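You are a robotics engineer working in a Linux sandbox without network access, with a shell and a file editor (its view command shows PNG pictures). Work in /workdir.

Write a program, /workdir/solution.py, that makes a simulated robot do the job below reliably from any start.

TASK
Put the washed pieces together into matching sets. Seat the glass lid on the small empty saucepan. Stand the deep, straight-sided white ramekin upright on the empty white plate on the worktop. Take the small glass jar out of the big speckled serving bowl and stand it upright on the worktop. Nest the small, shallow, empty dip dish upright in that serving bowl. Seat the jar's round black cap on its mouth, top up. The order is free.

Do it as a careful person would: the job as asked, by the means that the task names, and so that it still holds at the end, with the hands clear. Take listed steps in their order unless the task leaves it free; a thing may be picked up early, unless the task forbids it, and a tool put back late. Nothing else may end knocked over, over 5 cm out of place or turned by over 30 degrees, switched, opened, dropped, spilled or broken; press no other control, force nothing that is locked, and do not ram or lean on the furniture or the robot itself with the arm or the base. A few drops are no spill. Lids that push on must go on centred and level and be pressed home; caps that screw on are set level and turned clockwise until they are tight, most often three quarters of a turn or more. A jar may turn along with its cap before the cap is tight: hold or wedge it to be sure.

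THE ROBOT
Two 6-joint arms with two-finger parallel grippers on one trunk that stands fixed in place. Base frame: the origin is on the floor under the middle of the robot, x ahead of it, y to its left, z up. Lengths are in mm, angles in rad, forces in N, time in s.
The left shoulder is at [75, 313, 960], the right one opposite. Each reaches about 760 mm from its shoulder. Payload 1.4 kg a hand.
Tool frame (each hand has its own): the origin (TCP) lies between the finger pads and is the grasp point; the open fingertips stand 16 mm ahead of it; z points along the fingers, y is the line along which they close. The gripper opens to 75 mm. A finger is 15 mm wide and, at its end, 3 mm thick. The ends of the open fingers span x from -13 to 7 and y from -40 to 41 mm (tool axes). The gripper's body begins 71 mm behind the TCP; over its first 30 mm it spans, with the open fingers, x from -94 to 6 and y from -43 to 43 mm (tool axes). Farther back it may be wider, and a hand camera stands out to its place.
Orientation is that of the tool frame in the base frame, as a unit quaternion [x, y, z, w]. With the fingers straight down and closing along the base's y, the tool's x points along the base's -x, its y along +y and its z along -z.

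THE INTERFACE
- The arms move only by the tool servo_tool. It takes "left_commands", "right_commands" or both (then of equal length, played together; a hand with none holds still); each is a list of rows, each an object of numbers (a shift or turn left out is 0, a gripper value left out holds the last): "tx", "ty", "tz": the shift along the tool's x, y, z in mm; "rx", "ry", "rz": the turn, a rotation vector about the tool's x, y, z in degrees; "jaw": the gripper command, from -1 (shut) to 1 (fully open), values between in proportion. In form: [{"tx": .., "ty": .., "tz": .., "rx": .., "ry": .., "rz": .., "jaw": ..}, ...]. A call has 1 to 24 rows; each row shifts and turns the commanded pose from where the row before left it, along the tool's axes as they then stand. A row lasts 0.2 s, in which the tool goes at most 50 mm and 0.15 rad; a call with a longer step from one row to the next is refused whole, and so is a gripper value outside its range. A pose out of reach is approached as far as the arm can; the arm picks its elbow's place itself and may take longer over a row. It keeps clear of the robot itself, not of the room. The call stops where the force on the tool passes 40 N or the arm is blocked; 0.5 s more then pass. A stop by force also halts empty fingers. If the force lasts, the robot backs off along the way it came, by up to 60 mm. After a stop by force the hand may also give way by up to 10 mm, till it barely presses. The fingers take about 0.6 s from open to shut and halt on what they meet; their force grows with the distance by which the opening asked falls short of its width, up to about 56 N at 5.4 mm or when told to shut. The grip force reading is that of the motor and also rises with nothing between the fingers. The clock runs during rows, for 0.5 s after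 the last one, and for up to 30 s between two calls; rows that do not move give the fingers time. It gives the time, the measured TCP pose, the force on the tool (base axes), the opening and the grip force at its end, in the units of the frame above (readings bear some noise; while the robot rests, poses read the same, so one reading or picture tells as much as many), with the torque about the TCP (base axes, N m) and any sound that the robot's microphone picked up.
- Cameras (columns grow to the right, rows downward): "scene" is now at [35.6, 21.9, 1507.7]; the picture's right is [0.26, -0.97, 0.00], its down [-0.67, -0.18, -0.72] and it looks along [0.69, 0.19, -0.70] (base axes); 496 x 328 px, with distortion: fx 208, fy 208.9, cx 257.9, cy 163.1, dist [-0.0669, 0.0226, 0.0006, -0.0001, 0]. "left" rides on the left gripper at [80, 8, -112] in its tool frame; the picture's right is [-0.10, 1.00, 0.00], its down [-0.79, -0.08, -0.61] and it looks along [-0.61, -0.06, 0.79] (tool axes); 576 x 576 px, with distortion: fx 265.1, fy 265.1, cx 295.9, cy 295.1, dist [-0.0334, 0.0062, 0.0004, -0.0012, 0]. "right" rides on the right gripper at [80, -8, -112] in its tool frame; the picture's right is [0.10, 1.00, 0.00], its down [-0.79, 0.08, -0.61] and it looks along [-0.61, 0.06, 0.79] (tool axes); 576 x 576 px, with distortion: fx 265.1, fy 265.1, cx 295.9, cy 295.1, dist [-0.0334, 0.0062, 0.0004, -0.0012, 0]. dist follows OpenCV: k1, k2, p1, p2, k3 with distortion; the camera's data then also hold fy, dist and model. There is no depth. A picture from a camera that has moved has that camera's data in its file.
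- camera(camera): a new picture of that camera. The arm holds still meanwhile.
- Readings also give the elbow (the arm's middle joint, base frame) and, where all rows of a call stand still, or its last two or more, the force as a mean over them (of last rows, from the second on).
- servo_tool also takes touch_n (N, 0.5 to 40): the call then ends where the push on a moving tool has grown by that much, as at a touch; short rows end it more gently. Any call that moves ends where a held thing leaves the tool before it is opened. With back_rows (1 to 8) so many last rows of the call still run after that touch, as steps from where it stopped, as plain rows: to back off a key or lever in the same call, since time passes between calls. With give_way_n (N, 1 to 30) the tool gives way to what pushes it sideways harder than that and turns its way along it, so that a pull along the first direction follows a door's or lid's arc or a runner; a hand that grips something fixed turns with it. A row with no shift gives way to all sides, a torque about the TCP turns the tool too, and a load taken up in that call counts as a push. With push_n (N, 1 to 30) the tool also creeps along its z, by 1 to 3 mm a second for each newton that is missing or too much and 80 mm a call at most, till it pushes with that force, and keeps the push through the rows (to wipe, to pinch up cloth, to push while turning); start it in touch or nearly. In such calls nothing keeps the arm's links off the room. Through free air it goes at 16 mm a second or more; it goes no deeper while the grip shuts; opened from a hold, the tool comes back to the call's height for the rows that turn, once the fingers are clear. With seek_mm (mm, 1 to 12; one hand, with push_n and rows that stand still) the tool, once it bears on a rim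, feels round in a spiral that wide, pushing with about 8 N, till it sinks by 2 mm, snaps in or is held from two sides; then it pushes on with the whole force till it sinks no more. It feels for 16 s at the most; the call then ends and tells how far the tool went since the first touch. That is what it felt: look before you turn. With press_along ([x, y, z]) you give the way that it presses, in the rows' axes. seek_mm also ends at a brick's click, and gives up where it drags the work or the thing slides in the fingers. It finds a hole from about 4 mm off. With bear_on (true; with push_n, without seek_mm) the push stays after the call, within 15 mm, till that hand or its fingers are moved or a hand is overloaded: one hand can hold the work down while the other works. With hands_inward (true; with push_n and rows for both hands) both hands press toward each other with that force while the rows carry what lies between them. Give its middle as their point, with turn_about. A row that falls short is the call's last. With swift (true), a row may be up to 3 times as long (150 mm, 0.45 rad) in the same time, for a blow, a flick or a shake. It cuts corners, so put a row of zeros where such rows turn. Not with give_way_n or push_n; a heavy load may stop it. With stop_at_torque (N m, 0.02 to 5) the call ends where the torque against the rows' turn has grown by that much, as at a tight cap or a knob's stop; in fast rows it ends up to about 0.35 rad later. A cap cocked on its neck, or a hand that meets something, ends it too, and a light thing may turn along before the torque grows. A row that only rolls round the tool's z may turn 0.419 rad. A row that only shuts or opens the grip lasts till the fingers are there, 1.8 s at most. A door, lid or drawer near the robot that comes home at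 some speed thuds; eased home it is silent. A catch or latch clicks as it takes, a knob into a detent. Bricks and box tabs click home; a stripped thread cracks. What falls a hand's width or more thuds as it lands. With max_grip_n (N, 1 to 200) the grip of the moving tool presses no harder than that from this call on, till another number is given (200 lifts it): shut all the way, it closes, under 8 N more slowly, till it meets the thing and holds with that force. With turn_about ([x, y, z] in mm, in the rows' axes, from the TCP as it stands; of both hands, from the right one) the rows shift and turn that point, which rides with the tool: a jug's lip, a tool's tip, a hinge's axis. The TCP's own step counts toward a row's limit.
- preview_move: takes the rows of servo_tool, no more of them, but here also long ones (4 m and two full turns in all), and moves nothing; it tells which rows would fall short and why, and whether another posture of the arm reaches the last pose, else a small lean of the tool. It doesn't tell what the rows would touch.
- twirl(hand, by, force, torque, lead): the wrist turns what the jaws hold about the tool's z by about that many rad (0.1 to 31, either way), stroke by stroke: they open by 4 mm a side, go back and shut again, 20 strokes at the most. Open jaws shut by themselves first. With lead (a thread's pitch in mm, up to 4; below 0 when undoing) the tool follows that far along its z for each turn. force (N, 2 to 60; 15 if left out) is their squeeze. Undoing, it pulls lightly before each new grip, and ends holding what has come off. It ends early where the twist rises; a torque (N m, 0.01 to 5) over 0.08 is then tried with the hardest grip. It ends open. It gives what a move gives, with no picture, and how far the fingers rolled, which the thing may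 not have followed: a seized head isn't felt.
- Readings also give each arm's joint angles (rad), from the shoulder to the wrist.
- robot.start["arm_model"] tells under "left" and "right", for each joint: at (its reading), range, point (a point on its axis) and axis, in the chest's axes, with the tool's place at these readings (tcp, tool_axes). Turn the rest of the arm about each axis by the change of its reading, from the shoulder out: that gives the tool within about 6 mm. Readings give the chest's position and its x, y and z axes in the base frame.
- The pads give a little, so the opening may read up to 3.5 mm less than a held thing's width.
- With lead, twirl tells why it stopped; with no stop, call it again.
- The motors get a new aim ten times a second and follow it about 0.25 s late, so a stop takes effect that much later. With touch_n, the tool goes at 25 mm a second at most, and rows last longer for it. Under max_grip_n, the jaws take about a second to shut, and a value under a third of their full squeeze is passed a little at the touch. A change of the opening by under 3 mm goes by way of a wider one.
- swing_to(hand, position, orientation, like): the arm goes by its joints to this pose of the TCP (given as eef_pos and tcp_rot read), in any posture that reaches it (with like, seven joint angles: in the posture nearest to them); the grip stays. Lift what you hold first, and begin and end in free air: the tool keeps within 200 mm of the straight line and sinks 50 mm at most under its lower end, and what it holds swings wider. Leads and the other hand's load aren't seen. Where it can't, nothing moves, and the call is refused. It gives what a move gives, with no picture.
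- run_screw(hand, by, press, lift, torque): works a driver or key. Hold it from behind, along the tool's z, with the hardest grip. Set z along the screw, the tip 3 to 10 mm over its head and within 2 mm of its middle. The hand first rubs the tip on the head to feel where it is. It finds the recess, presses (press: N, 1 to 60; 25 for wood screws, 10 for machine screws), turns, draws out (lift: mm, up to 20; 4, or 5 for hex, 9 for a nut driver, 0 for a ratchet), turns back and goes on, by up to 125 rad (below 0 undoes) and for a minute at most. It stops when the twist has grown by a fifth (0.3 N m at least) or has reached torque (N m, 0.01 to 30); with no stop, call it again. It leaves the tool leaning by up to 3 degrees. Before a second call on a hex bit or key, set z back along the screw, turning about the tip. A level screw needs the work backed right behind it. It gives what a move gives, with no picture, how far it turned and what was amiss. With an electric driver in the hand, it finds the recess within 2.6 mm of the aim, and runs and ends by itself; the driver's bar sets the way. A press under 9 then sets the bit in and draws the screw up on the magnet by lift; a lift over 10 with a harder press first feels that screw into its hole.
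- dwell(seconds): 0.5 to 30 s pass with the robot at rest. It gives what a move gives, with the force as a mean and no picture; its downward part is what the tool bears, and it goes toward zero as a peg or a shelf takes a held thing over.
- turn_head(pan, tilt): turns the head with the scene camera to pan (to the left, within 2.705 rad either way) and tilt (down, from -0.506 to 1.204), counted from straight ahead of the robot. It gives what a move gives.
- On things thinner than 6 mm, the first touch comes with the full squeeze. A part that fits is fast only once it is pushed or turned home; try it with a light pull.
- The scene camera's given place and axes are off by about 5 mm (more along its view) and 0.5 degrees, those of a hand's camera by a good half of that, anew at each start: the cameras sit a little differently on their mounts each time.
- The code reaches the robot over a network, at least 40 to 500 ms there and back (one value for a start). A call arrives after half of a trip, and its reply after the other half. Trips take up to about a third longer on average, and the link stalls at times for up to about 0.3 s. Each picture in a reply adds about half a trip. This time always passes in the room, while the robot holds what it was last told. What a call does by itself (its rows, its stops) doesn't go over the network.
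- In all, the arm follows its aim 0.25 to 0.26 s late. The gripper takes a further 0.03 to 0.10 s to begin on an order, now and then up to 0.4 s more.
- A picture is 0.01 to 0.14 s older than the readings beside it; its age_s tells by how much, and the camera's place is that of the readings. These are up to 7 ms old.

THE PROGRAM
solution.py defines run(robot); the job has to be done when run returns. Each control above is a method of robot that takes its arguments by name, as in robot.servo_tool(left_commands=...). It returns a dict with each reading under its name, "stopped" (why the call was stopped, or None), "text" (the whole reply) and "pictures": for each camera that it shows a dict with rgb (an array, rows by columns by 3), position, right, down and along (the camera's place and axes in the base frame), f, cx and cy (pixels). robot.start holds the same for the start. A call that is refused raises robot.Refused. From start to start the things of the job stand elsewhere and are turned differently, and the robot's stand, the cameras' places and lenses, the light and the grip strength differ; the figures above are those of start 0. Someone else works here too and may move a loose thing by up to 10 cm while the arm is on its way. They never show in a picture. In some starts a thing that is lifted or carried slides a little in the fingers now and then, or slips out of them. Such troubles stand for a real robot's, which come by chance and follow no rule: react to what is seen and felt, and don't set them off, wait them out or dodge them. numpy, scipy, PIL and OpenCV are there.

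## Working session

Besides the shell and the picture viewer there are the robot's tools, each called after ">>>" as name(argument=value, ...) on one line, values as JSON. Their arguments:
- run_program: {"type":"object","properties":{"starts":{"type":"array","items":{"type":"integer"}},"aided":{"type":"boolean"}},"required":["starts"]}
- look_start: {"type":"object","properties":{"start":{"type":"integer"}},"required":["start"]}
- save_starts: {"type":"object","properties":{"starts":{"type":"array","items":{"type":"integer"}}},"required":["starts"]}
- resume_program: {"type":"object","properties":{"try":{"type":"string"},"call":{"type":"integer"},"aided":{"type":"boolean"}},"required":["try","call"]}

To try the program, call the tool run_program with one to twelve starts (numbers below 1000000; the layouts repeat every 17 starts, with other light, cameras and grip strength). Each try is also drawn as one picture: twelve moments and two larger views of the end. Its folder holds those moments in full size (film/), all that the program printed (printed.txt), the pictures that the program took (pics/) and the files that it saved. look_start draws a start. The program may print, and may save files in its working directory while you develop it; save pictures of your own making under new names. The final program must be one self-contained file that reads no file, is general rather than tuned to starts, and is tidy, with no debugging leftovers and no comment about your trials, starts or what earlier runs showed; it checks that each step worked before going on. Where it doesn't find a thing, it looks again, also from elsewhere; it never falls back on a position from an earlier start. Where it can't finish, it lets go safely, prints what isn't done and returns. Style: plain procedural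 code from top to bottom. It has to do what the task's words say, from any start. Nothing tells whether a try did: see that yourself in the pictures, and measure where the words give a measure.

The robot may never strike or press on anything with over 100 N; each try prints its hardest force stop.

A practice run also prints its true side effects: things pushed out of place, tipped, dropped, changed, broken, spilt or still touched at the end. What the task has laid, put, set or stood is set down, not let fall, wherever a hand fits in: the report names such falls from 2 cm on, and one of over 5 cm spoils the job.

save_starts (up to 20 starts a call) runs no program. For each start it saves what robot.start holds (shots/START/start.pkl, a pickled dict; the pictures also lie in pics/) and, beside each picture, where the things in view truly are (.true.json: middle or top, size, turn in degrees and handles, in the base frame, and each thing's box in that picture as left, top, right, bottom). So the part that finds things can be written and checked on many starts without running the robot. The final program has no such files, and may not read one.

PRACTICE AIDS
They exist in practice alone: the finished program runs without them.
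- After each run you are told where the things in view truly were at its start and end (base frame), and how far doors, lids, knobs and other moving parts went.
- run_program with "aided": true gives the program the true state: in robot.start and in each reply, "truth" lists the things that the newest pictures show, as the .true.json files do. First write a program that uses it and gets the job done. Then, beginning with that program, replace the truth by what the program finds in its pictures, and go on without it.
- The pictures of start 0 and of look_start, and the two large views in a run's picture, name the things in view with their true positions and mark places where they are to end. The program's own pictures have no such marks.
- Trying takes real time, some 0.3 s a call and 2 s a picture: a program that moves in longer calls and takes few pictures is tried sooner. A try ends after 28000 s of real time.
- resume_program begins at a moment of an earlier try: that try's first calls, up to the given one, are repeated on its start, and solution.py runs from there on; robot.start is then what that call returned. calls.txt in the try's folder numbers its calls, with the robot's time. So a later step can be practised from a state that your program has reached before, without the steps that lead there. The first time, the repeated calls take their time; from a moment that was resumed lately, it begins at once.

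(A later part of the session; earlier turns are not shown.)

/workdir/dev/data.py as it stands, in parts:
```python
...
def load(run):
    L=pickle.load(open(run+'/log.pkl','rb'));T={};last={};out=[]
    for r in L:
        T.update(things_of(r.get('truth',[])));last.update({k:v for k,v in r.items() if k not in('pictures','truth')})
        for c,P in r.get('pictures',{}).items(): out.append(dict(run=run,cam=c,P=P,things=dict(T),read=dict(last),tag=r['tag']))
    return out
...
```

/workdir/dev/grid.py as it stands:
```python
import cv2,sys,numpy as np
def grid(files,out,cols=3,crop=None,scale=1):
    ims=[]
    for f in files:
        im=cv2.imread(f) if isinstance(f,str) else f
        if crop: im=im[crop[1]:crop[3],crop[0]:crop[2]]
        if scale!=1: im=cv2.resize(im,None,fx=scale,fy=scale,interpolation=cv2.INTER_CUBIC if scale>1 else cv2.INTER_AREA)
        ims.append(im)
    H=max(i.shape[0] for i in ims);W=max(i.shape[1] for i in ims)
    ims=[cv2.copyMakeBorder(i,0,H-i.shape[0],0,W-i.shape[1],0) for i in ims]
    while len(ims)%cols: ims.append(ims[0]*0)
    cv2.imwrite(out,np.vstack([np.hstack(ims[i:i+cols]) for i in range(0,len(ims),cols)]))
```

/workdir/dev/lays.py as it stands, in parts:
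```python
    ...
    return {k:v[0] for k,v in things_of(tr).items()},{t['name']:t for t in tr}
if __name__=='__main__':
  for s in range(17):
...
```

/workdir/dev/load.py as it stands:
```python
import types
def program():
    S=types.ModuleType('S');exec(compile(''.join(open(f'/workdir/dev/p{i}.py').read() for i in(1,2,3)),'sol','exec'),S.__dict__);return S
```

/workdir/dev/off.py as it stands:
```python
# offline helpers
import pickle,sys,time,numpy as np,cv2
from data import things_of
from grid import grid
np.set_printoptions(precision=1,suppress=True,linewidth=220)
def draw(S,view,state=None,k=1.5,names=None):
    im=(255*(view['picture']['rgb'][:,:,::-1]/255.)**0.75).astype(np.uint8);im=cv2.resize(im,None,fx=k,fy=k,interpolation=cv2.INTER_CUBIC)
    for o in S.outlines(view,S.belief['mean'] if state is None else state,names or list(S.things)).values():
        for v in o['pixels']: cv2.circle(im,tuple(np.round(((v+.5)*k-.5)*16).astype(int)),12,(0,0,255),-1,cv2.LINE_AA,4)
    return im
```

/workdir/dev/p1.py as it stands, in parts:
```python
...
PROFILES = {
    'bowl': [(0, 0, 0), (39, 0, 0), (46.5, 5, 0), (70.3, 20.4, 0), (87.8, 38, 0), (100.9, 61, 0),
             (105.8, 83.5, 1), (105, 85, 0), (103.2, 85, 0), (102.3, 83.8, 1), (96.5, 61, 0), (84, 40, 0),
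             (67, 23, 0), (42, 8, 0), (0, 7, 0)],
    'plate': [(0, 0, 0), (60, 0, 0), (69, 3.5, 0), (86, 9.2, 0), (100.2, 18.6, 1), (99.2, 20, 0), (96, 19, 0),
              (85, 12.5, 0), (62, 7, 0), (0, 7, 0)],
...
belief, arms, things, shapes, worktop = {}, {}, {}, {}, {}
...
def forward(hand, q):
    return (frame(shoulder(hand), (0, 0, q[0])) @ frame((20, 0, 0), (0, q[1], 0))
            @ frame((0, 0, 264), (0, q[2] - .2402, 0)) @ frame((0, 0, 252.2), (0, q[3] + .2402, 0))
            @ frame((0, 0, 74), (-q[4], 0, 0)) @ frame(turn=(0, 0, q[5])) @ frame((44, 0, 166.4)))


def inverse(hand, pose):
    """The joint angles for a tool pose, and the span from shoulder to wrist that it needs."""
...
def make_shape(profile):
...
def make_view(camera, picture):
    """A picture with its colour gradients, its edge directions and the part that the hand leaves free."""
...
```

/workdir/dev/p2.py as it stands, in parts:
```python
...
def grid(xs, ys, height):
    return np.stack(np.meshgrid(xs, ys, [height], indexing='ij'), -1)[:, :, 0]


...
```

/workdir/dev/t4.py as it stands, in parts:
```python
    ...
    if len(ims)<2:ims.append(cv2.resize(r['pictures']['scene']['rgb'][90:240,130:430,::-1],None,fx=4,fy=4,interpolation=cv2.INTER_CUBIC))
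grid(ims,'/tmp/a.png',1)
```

```bash
cd /workdir/dev; cat > show.py <<'E'
from off import *
from load import program
import copy
S=program();S.shapes.update({n:S.make_shape(p) for n,p in S.PROFILES.items()})
def restore(e):
    for t,s in zip((S.belief,S.arms,S.things,S.worktop),copy.deepcopy(e['state'])):t.clear();t.update(s)
    return S.make_view(e['camera'],dict(e['picture'],rgb=cv2.imdecode(e['picture']['rgb'],1)))
def logs(run):return {e['n']:e for e in pickle.load(open(f'/workdir/runs/{run}/log.pkl','rb')) if 'state' in e}
if __name__=='__main__':
    ims=[];k=1.2;cols=3
    for a in sys.argv[1:]:
        if a.startswith('k='):k=float(a[2:])
        elif a.startswith('c='):cols=int(a[2:])
        elif '_' in a:L=logs(a)
        else:
            e=L[int(a)];v=restore(e);im=draw(S,v,e['result']['mean'],k)[:int(400*k)];cv2.putText(im,a,(5,20),0,.7,(0,255,255),2);ims.append(im)
    grid(ims,'/tmp/a.png',min(cols,len(ims)))
E
cat ../runs/007_start1/dev.txt | head -70; grep -A2 '^L2' ../runs/007_start15/dev.txt | tail -12; python show.py 007_start1 16 19 21 24 29 007_start15 24
```

```text
m1 t4 l leave_start/follow [229 561 1079] short[-1.0 1.3 -1.4] F[-1 -1 -1] o75.0/0
m2 t8 r leave_start/follow [231 -561 1076] short[1.0 -1.1 -3.8] F[-1 2 -3] o75.0/0
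L3 sc search_scene d[-0.7 0.3 -1.5][-0.0 0.1 -0.2] bow 0.74/96 pla 0.71/36 pan 0.67/78 lid 0.52/117 jar 0.51/32 cap 0.82/12 ram 0.63/62 dis 0.70/45
      bowl [629.1 -226.9 900.0] tilt 0.0 err [-0.9 -1.9 0.5] tt 0
      plate [630.4 -4.8 900.0] tilt 0.0 err [0.4 0.2 -0.0] tt 0
      pan [674.6 197.8 900.0] tilt 0.0 err [-2.9 -1.2 -2.1] tt 0
      lid [453.8 195.3 900.0] tilt 0.0 err [-16.2 -4.7 0.0] tt 0
      jar [630.7 -224.7 907.0] tilt 0.0 err [0.7 0.3 0.0] tt 0
      cap [449.2 39.1 900.0] tilt 0.0 err [-0.8 -0.9 0.2] tt 0
      ramekin [435.4 -141.6 900.0] tilt 0.0 err [1.4 -1.6 -0.0] tt 0
      dish [431.2 -297.3 900.0] tilt 0.0 err [-1.8 0.7 0.0] tt 0
m4 t16 l pick_up/travel/follow [420 190 1037] short[-1.7 -5.1 1.9] F[3 -1 3] o75.0/0
L5 le pick_up/look d[2.0 -0.5 -2.2][1.1 -1.4 1.7] bow 0.65/99 pla 0.63/118 pan 0.60/145 lid* 0.73/327 jar 0.53/28 cap 0.79/43
      lid [468.2 200.1 900.0] tilt 0.0 err [-1.8 0.0 0.0] tt 0
m6 t19 l pick_up/travel/follow [465 203 995] short[1.4 1.9 1.7] F[3 -1 0] o75.0/0
m7 t20 l pick_up/go_straight/follow [462 199 977] short[-2.0 -1.7 -4.1] F[-0 1 2] o75.0/0
L8 le pick_up/look d[2.3 -1.0 0.8][-0.0 0.0 0.0] bow 0.69/68 pla 0.64/147 pan 0.53/75 lid* 0.70/371 jar 0.81/12 cap 0.81/29
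      lid [469.3 199.4 900.0] tilt 0.0 err [-0.7 -0.6 -0.0] tt 0
m9 t23 l pick_up/settle/go_straight/follow [465 203 983] short[-0.4 2.7 1.3] F[0 1 -2] o75.0/0
m10 t24 l pick_up/settle/go_straight/follow [466 201 981] short[0.9 0.7 0.3] F[-2 2 -1] o75.0/0
m11 t26 l pick_up/go_straight/follow [464 199 952] short[-1.3 -1.2 0.1] F[0 1 2] o75.0/0
L12 le pick_up/look d[-1.6 0.2 0.1][-0.0 -0.0 -0.0] bow 0.75/73 pla 0.68/132 pan 0.61/59 lid* 0.68/392 cap 0.82/33
      lid [468.9 199.3 899.9] tilt 0.0 err [-1.1 -0.7 -0.1] tt 0
m13 t29 l pick_up/settle/go_straight/follow [464 202 949] short[-0.2 1.6 -3.4] F[-0 -1 1] o75.0/0
m14 t30 l pick_up/settle/go_straight/follow [466 201 956] short[1.5 -0.1 3.5] F[3 -1 0] o75.0/0
m15 t32 l pick_up/settle/go_straight/follow [463 200 951] short[-1.4 -0.1 -1.6] F[-0 1 2] o75.0/0
m16 t34 l pick_up [463 200 949] short[-1.9 -0.1 -3.0] F[1 1 2] o40.2/59
m17 t36 l pick_up/go_straight/follow [453 202 965] short[-9.7 1.7 -19.4] F[0 0 -5] o40.2/59
L18 le pick_up/look d[-0.5 -0.8 -0.5][0.1 0.1 -0.1] bow 0.71/75 pla 0.60/124 pan 0.64/57 lid* 0.69/382 jar 0.82/12 cap 0.79/35
      lid [455.4 201.3 913.1] tilt 3.8 err [-1.8 -1.2 0.1] tt 4
m19 t41 l set_down/travel/follow [665 199 1080] short[-2.3 0.4 -1.3] F[-9 1 -8] o40.2/58
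L20 le set_down/look d[0.1 -0.6 0.7][-0.1 0.1 -0.0] pla 0.19/17 pan* 0.72/74 lid* 0.62/386
      lid [671.8 198.2 1030.6] tilt 0.2 err [-1.1 -3.8 -1.4] tt 0
      pan [674.1 196.2 899.9] tilt 0.0 err [-3.4 -2.9 -2.2] tt 0
m21 t44 l set_down/go_straight/follow [669 198 1043] short[1.2 1.0 -9.6] F[10 -1 0] o40.2/58
m22 t45 l set_down/settle/go_straight/follow [668 196 1051] short[-0.0 -1.0 -2.1] F[4 0 -3] o40.2/59
m23 t46 l set_down/settle/go_straight/follow [668 196 1052] short[0.1 -1.1 -0.5] F[6 -1 -2] o40.2/59
m24 t48 l set_down/settle/go_straight/follow [668 198 1055] short[0.1 0.6 2.0] F[2 0 -4] o40.2/59
L25 le set_down/look d[2.7 -0.9 0.3][-0.0 -0.1 0.0] pla 0.36/17 pan* 0.56/126 lid* 0.65/384
      lid [675.2 198.8 1003.9] tilt 0.4 err [0.1 -1.0 -1.1] tt 0
      pan [675.2 198.9 899.9] tilt 0.0 err [-2.2 -0.1 -2.2] tt 0
m26 t51 l set_down/lower/go_straight/follow [672 202 1040] short[2.6 1.3 12.0] F[5 -1 -1] o40.2/58
m27 t54 l set_down/let_go [678 201 1068] short[8.7 0.6 40.4] F[-1 1 -2] o75.0/0
m28 t56 l set_down/let_go/follow [679 204 1116] short[1.1 3.2 8.6] F[-6 1 -3] o75.0/0
L29 le set_down/look d[0.7 0.0 1.2][-0.0 -0.1 0.0] lid* 0.73/260
      lid [677.2 199.7 985.1] tilt 0.1 err [0.2 -0.4 -0.9] tt 0
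      pan [676.2 199.0 899.9] tilt 0.0 err [-1.3 -0.0 -2.2] tt 0
Traceback (most recent call last):
  File "solution.py", line 1103, in run
    try: _run(_Proxy(robot))
         ~~~~^^^^^^^^^^^^^^^
  File "solution.py", line 1042, in run
    set_down(robot, hand, name, lambda: goal_spots(name))
    ~~~~~~~~^^^^^^^^^^^^^^^^^^^^^^^^^^^^^^^^^^^^^^^^^^^^^
  File "solution.py", line 1019, in set_down
    look(robot, hand, *both)
    ~~~~^^^^^^^^^^^^^^^^^^^^
  File "solution.py", line 632, in look
    raise Setback(f'the {name} is not where it was thought to be', name)
<run_path>.Setback: ('the pan is not where it was thought to be', 'pan')

L24 le set_down/look d[0.5 1.0 0.6][-0.0 0.1 -0.1] pla 0.37/18 pan* 0.30/79 lid* 0.74/379
      lid [683.5 242.2 1008.6] tilt 0.4 err [1.3 3.2 -3.4] tt 0
      pan [682.3 241.2 899.9] tilt 0.0 err [7.3 -0.9 -2.2] tt 0Traceback (most recent call last):
  File "/workdir/dev/show.py", line 16, in <module>
    e=L[int(a)];v=restore(e);im=draw(S,v,e['result']['mean'],k)[:int(400*k)];cv2.putText(im,a,(5,20),0,.7,(0,255,255),2);ims.append(im)
      ~^^^^^^^^
KeyError: 16
```

```bash
cd /workdir/dev; tail -32 ../runs/007_start15/dev.txt | head -20; python show.py k=1.4 c=2 007_start1 18 20 25 29 007_start15 24 19
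```

```text
m12 t26 l pick_up/settle/go_straight/follow [448 274 955] short[-0.4 -0.9 2.2] F[1 -0 -1] o75.1/0
m13 t27 l pick_up/settle/go_straight/follow [448 275 953] short[-0.4 0.3 -0.0] F[-1 -1 2] o75.1/0
m14 t29 l pick_up [448 274 951] short[-0.1 -0.3 -1.2] F[1 -1 2] o40.0/57
m15 t31 l pick_up/go_straight/follow [436 277 968] short[-12.1 2.3 -18.2] F[0 -0 -6] o40.0/58
L16 le pick_up/look d[0.0 -0.8 -0.3][0.2 -0.1 -0.1] bow 0.71/48 pla 0.70/143 pan 0.67/42 lid* 0.74/381 jar 0.67/11 cap 0.83/25
      lid [436.5 276.5 915.7] tilt 4.3 err [0.6 1.4 -0.4] tt 4
m17 t36 l set_down/travel/follow [667 241 1081] short[2.2 -1.1 -1.6] F[-15 1 -11] o40.0/58
L18 le set_down/look d[0.4 1.2 -1.5][-0.0 0.2 -0.1] pla 0.48/29 pan* 0.41/62 lid* 0.75/381
      lid [669.5 241.4 1032.7] tilt 0.4 err [4.3 2.5 8.7] tt 2
      pan [684.0 242.7 899.9] tilt 0.0 err [9.0 0.6 -2.2] tt 0
m19 t39 l set_down/go_straight/follow [677 242 1050] short[-2.4 -1.2 -3.7] F[0 -1 0] o40.0/58
m20 t40 l set_down/settle/go_straight/follow [682 244 1054] short[3.0 0.8 0.3] F[-9 0 -7] o40.0/57
m21 t42 l set_down/settle/go_straight/follow [679 244 1043] short[0.0 0.9 -11.0] F[10 -1 1] o40.0/58
m22 t43 l set_down/settle/go_straight/follow [680 242 1059] short[0.5 -1.4 4.7] F[-0 0 -4] o40.0/58
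m23 t44 l set_down/settle/go_straight/follow [678 242 1059] short[-1.5 -1.0 4.8] F[2 -0 -0] o40.0/58
L24 le set_down/look d[0.5 1.0 0.6][-0.0 0.1 -0.1] pla 0.37/18 pan* 0.30/79 lid* 0.74/379
      lid [683.5 242.2 1008.6] tilt 0.4 err [1.3 3.2 -3.4] tt 0
      pan [682.3 241.2 899.9] tilt 0.0 err [7.3 -0.9 -2.2] tt 0
Traceback (most recent call last):
  File "solution.py", line 1103, in runTraceback (most recent call last):
  File "/workdir/dev/show.py", line 16, in <module>
    e=L[int(a)];v=restore(e);im=draw(S,v,e['result']['mean'],k)[:int(400*k)];cv2.putText(im,a,(5,20),0,.7,(0,255,255),2);ims.append(im)
      ~^^^^^^^^
KeyError: 19
```

```bash
cd /workdir/dev; python show.py k=1.4 c=2 007_start1 18 20 25 29 007_start15 18 24;  grep -A12 '^L3 ' ../runs/007_start15/dev.txt; grep '^L' ../runs/007_start15/dev.txt
```

```text
L3 sc search_scene d[-0.4 0.3 2.1][-0.0 0.0 -0.1] bow 0.78/105 pla 0.75/39 pan 0.64/82 lid 0.67/124 jar 0.66/33 cap 0.83/13 ram 0.70/66 dis 0.78/52
      bowl [632.1 -177.2 900.0] tilt 0.0 err [2.1 -2.2 0.5] tt 0
      plate [633.0 45.7 900.0] tilt 0.0 err [3.0 0.7 -0.0] tt 0
      pan [675.1 241.6 900.0] tilt 0.0 err [0.1 -0.4 -2.1] tt 0
      lid [452.4 273.7 900.0] tilt 0.0 err [-0.6 0.7 0.0] tt 0
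      jar [633.6 -175.8 907.0] tilt 0.0 err [3.6 -0.8 0.0] tt 0
      cap [451.0 89.7 900.0] tilt 0.0 err [1.0 -0.3 0.2] tt 0
      ramekin [449.6 -7.5 900.0] tilt 0.0 err [4.6 -0.5 0.0] tt 0
      dish [404.7 -131.8 900.0] tilt 0.0 err [-0.3 -0.8 -0.0] tt 0
m4 t15 l pick_up/travel/follow [420 276 1038] short[-0.4 0.5 3.1] F[5 -2 4] o75.1/0
L5 le pick_up/look d[4.2 -4.3 5.9][5.7 -1.4 0.0] bow 0.68/91 pla 0.72/108 pan 0.68/156 lid* 0.76/349 jar 0.60/24 cap 0.81/35 ram 0.62/41
      lid [455.3 273.7 900.0] tilt 0.0 err [2.3 0.7 -0.0] tt 0
m6 t18 l pick_up/travel/follow [450 274 993] short[-0.9 0.2 -0.6] F[3 0 2] o75.1/0
L3 sc search_scene d[-0.4 0.3 2.1][-0.0 0.0 -0.1] bow 0.78/105 pla 0.75/39 pan 0.64/82 lid 0.67/124 jar 0.66/33 cap 0.83/13 ram 0.70/66 dis 0.78/52
L5 le pick_up/look d[4.2 -4.3 5.9][5.7 -1.4 0.0] bow 0.68/91 pla 0.72/108 pan 0.68/156 lid* 0.76/349 jar 0.60/24 cap 0.81/35 ram 0.62/41
L8 le pick_up/look d[1.5 -3.2 3.0][-0.1 0.0 -0.0] bow 0.73/44 pla 0.69/149 pan 0.68/96 lid* 0.75/354 jar 0.58/7 cap 0.81/18
L11 le pick_up/look d[0.6 0.0 0.4][0.0 -0.0 -0.0] bow 0.75/45 pla 0.67/148 pan 0.61/73 lid* 0.71/390 cap 0.81/20
L16 le pick_up/look d[0.0 -0.8 -0.3][0.2 -0.1 -0.1] bow 0.71/48 pla 0.70/143 pan 0.67/42 lid* 0.74/381 jar 0.67/11 cap 0.83/25
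L18 le set_down/look d[0.4 1.2 -1.5][-0.0 0.2 -0.1] pla 0.48/29 pan* 0.41/62 lid* 0.75/381
L24 le set_down/look d[0.5 1.0 0.6][-0.0 0.1 -0.1] pla 0.37/18 pan* 0.30/79 lid* 0.74/379
```

View /tmp/a.png

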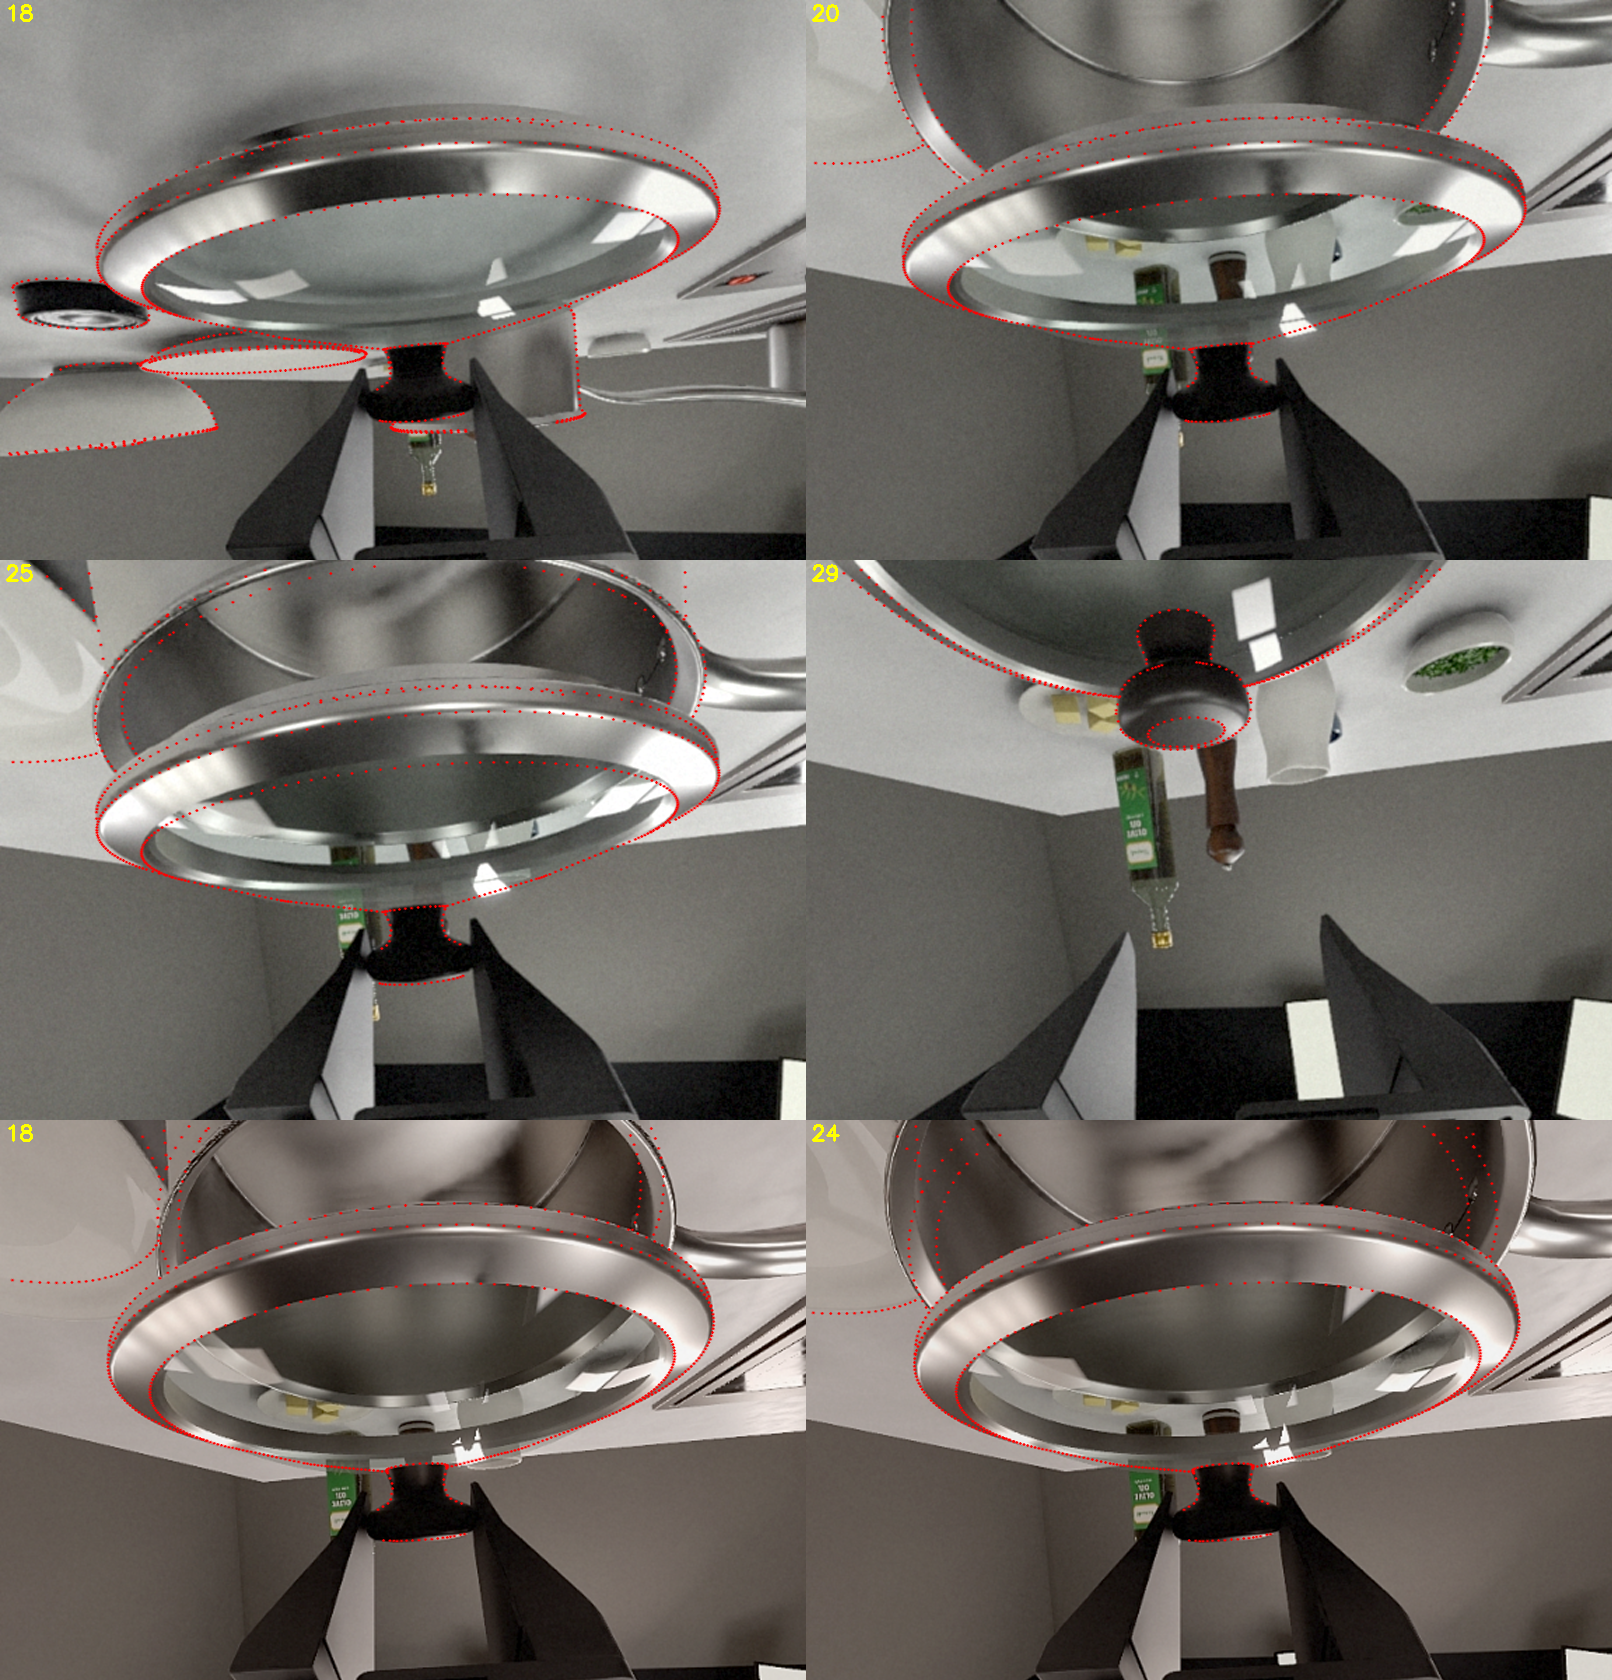

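```bash
cd /workdir/dev; cat > t6.py <<'E'
from show import *
for run in sys.argv[1:]:
    L=logs(run)
    for n,e in L.items():
        if e['camera']=='scene':continue
        v=restore(e);h=e['camera'];a=S.arms[h];T=S.forward(h,a['joints']);G=v['given']@np.linalg.inv(a['mount'])
        print(run,n,e['where'],(G-T)[:3,3],1000*(S.inverse(h,G)[0]-a['joints']),'aim-q',1000*(a['aim']-a['joints']),a['way'].astype(int),e['picture'].get('age_s'))
print({k:v for k,v in e['picture'].items() if k!='rgb'},e['rep'].keys(),e['rep']['text'][:300])
E
python t6.py 007_start1 007_start15; cat ../runs/007_start15/calls.txt | tail -12 | cut -c1-200
```

```text
007_start1 5 pick_up/look [0.7 0.2 0.3] [ 1.5  0.9 -1.1 -1.7 -1.1  1.5] aim-q [  3.6 -15.4  15.7 -14.8   4.2   2.8] [-1 -1  1 -1  1 -1] 0.041
007_start1 8 pick_up/look [ 0.5  0.5 -0.5] [ 2.   2.6 -1.3 -0.2 -1.4  1.5] aim-q [ 2.4  4.2  7.7 -6.4  1.4 -2.5] [-1  1  1 -1 -1 -1] 0.03
007_start1 12 pick_up/look [ 0.2 -0.2 -0.3] [ 1.   1.9 -1.  -0.2 -3.4 -0.4] aim-q [ -1.8  11.6   9.8 -17.9   1.5  -5.2] [-1  1  1 -1 -1 -1] 0.043
007_start1 18 pick_up/look [ 0.5 -0.  -0.2] [ 0.9  2.2 -1.1 -0.9 -1.3 -0.8] aim-q [ -0.7 -28.1 -28.5 -36.3   4.8   1.2] [-1 -1 -1  1  1  1] 0.018
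007_start1 20 set_down/look [0.5 0.4 0.4] [ 1.5  2.4 -4.9  1.6 -2.5 -1.3] aim-q [  6.2   1.9 -44.2 -36.3  -1.7  -0.8] [ 1  1 -1  1 -1  1] 0.016
007_start1 25 set_down/look [0.3 0.2 0.7] [ 0.9  0.6 -2.8  0.7 -2.3  0.6] aim-q [  7.3 -42.  -15.1 -61.4  -5.5  -5.4] [ 1 -1  1 -1 -1 -1] 0.017
007_start1 29 set_down/look [ 0.6 -0.4 -0.6] [ 0.1  5.  -7.4  4.2 -2.1 -0.8] aim-q [ -0.2  15.4 -18.3  17.5   5.5   3.7] [ 1  1 -1  1  1  1] 0.018
007_start15 5 pick_up/look [ 0.2  0.1 -0.1] [-0.8  1.5 -1.4  1.   2.7 -0.6] aim-q [ -5.3 -14.9  12.6  -4.5   0.3   3.4] [-1 -1  1 -1  1 -1] 0.099
007_start15 8 pick_up/look [0.1 0.2 0.6] [ 0.1  0.1 -3.   3.4  1.1 -0.2] aim-q [-7.8  8.3  7.4 -6.2  8.8 -4.2] [-1  1  1 -1  1 -1] 0.072
007_start15 11 pick_up/look [ 0.4 -0.1  0.8] [-1.3  0.2 -3.   2.   2.5 -0.5] aim-q [-3.7  7.1  4.2 -3.7  5.2 -3.2] [-1  1  1 -1  1 -1] 0.099
007_start15 16 pick_up/look [ 0.3 -0.2  1. ] [-1.2  0.4 -4.4  4.1  2.  -0.3] aim-q [  0.7 -20.  -24.1 -46.4   1.7  -1.2] [ 1 -1 -1  1 -1 -1] 0.088
007_start15 18 set_down/look [-0.8  0.2 -0.7] [ -0.2   6.7 -15.1  16.5   1.9  -1.4] aim-q [ -5.9  -2.8 -27.8 -34.5   5.7  -3.2] [-1  1 -1  1 -1 -1] 0.084
007_start15 24 set_down/look [0.3 0.2 0.4] [ -0.2   5.4 -12.    7.8   2.    0. ] aim-q [  6.  -21.6  13.3 -59.6  -0.2   5.3] [ 1  1  1  1 -1  1] 0.087
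{'position': array([ 539. ,  259.4, 1075.4]), 'right': array([0.1, 1. , 0.1]), 'down': array([-0.2, -0.1,  1. ]), 'along': array([ 1. , -0.1,  0.1]), 'f': 265.1, 'cx': 295.9, 'cy': 295.1, 'fy': 265.1, 'dist': array([-0.,  0.,  0., -0.,  0.]), 'model': 'radial', 'age_s': 0.087} dict_keys(['stopped', 'text', 'taken', 'truth']) taken
13 27.0 s servo_tool
14 29.2 s servo_tool
15 31.2 s servo_tool
16 31.5 s camera
17 35.9 s servo_tool
18 36.1 s camera
19 38.8 s servo_tool
20 40.1 s servo_tool
21 41.5 s servo_tool
22 42.9 s servo_tool
23 44.5 s servo_tool
24 44.8 s camera
```

```bash
cd /workdir/dev; cat > ../solution.py <<'E'
import numpy as np
def run(robot):
    def show(tag,r):
        c=robot.camera(camera='left');t=[t for t in c['truth'] if t['name']=='small saucepan lid'][0]
        print(tag,c['taken'] if not isinstance(c['taken'],dict) else '',np.round(c['pictures']['left']['position'],1),t['centre'],t['tilt'],r and (r['time'],r['left_eef_pos'],r['left_joint angles'][1:5],r['left_wrist_force']))
    show('s',robot.start)
    for i in range(5):show('-',None)
    show('dwell',robot.dwell(seconds=2))
    for d in(-20,12,10,10,-10,-10):
        r=robot.servo_tool(left_commands=[{'tx':-d/2*.866,'tz':-d/2*.5}]*2+[{'tx':0}])
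        show(f'up{d}',r);show('-',None)
E
```

```text
(no output)
```

>>> resume_program(try="007_start15", call=17, aided=true)

```text
start 15: the program ran to its end; ended at 55 s after 26 calls; force stops 0; side effects: spare pan lid is still touched; picture: runs/008_start15/film.png
truly, at the start (base frame, mm): small saucepan lid middle [453.0, 273.0, 929.0], turned -8.0 degrees; small saucepan middle [675.0, 325.0, 949.0], turned 90.0 degrees; ramekin middle [445.0, -7.0, 923.0], turned 153.0 degrees; side plate middle [630.0, 45.0, 910.0], turned -90.0 degrees; green pesto jar middle [630.0, -175.0, 950.0], turned -90.0 degrees; right worktop top [770.0, 65.0, 900.0], turned -90.0 degrees; dip dish middle [405.0, -131.0, 915.0], turned 77.0 degrees; serving bowl middle [630.0, -175.0, 942.0], turned -90.0 degrees; lid middle [450.0, 90.0, 906.0], turned -90.0 degrees; inset hob front knob middle [515.0, 488.0, 920.0], turned to 0.0 degrees (shut 0.0, open 240.0); hob isolator switch middle [600.0, -331.0, 720.0], turned to 90.0 degrees (shut 0.0, open 90.0); inset hob rear knob middle [620.0, 488.0, 920.0], turned to 0.0 degrees (shut 0.0, open 240.0); top utensil chest drawer middle [592.0, 50.0, 779.0], slid to 0.0 (shut 0.0, open 475.0)
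truly, at the end (base frame, mm): small saucepan lid middle [669.0, 236.0, 1043.0], turned -10.0 degrees; small saucepan middle [675.0, 325.0, 949.0], turned 90.0 degrees; ramekin middle [445.0, -7.0, 923.0], turned 153.0 degrees; side plate middle [630.0, 45.0, 910.0], turned -90.0 degrees; green pesto jar middle [630.0, -175.0, 950.0], turned -90.0 degrees; right worktop top [770.0, 65.0, 900.0], turned -90.0 degrees; dip dish middle [405.0, -131.0, 915.0], turned 77.0 degrees; serving bowl middle [630.0, -175.0, 942.0], turned -90.0 degrees; lid middle [450.0, 90.0, 906.0], turned -90.0 degrees; cream jug middle [975.0, 290.0, 950.0], turned 10.0 degrees; butter pat middle [933.0, 106.0, 913.0]; top utensil chest drawer middle [592.0, 50.0, 779.0], slid to 0.0 (shut 0.0, open 475.0); butter pat middle [931.0, 65.0, 913.0]; butter saucer middle [945.0, 85.0, 907.0], turned -90.0 degrees; butter pat middle [968.0, 85.0, 913.0]; herb bowl middle [970.0, 430.0, 914.0], turned -90.0 degrees
truly, parts that move: inset hob front knob turns from 0 (shut) to 240 (open) degrees: 0 at the start, 0 to 0 on the way, 0 at the end; hob isolator switch turns from 0 (shut) to 90 (open) degrees: 90 at the start, 90 to 90 on the way, 90 at the end; inset hob rear knob turns from 0 (shut) to 240 (open) degrees: 0 at the start, 0 to 0 on the way, 0 at the end; top utensil chest drawer slides from 0 (shut) to 475 (open) mm: 0 at the start, 0 to 0 on the way, 0 at the end; second utensil chest drawer slides from 0 (shut) to 475 (open) mm: 0 at the start, 0 to 0 on the way, 0 at the end
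s  [ 523.2  255.5 1099.4] [665.0, 239.0, 1052.0] 2 (35.9, [660.0, 236.0, 1114.7], [0.679, 0.0, 0.703, 0.698], [-14.5, 2.7, -11.4])
-  [ 523.7  255.4 1101.4] [668.0, 239.0, 1068.0] 0 None
-  [ 523.5  255.4 1101.6] [668.0, 239.0, 1069.0] 0 None
-  [ 523.5  255.4 1101.6] [668.0, 238.0, 1069.0] 0 None
-  [ 523.6  255.4 1101.6] [668.0, 238.0, 1069.0] 0 None
-  [ 523.6  255.3 1101.6] [668.0, 238.0, 1069.0] 0 None
dwell  [ 523.7  255.2 1101.7] [668.0, 238.0, 1069.0] 0 (41.2, [659.4, 235.7, 1116.6], [0.681, 0.0, 0.689, 0.71], [-12.1, 2.5, -9.2])
up-20  [ 527.4  254.2 1065.9] [671.0, 238.0, 1025.0] 3 (43.0, [663.9, 234.5, 1074.8], [0.679, 0.0, 0.834, 0.616], [13.7, -1.3, 2.6])
-  [ 527.4  254.2 1066.1] [671.0, 237.0, 1025.0] 3 None
up12  [ 524.8  254.4 1090.5] [669.0, 237.0, 1056.0] 0 (45.2, [660.6, 234.8, 1103.9], [0.668, 0.0, 0.759, 0.663], [-9.6, 1.8, -7.4])
-  [ 524.8  254.4 1090.5] [669.0, 237.0, 1056.0] 0 None
up10  [ 523.8  254.2 1100.9] [667.0, 237.0, 1066.0] 0 (47.4, [659.7, 234.5, 1114.5], [0.693, 0.0, 0.674, 0.723], [-8.0, 1.1, -8.5])
-  [ 523.9  254.2 1100.9] [667.0, 237.0, 1066.0] 0 None
up10  [ 523.   254.2 1112.3] [663.0, 237.0, 1076.0] 0 (49.6, [658.3, 234.4, 1123.6], [0.735, 0.0, 0.555, 0.805], [-11.7, 1.2, -10.6])
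-  [ 523.1  254.1 1113.4] [663.0, 237.0, 1077.0] 0 None
up-10  [ 527.8  253.3 1087.6] [669.0, 237.0, 1045.0] 3 (51.8, [664.5, 233.3, 1099.8], [0.745, 0.0, 0.618, 0.759], [15.7, -0.5, 5.0])
-  [ 527.8  253.3 1087.6] [669.0, 236.0, 1045.0] 3 None
up-10  [ 526.1  253.1 1082.4] [669.0, 236.0, 1043.0] 2 (54.0, [662.1, 233.2, 1092.1], [0.695, 0.0, 0.744, 0.682], [8.4, -1.0, 2.4])
-  [ 526.1  253.  1082.4] [669.0, 236.0, 1043.0] 2 None
```

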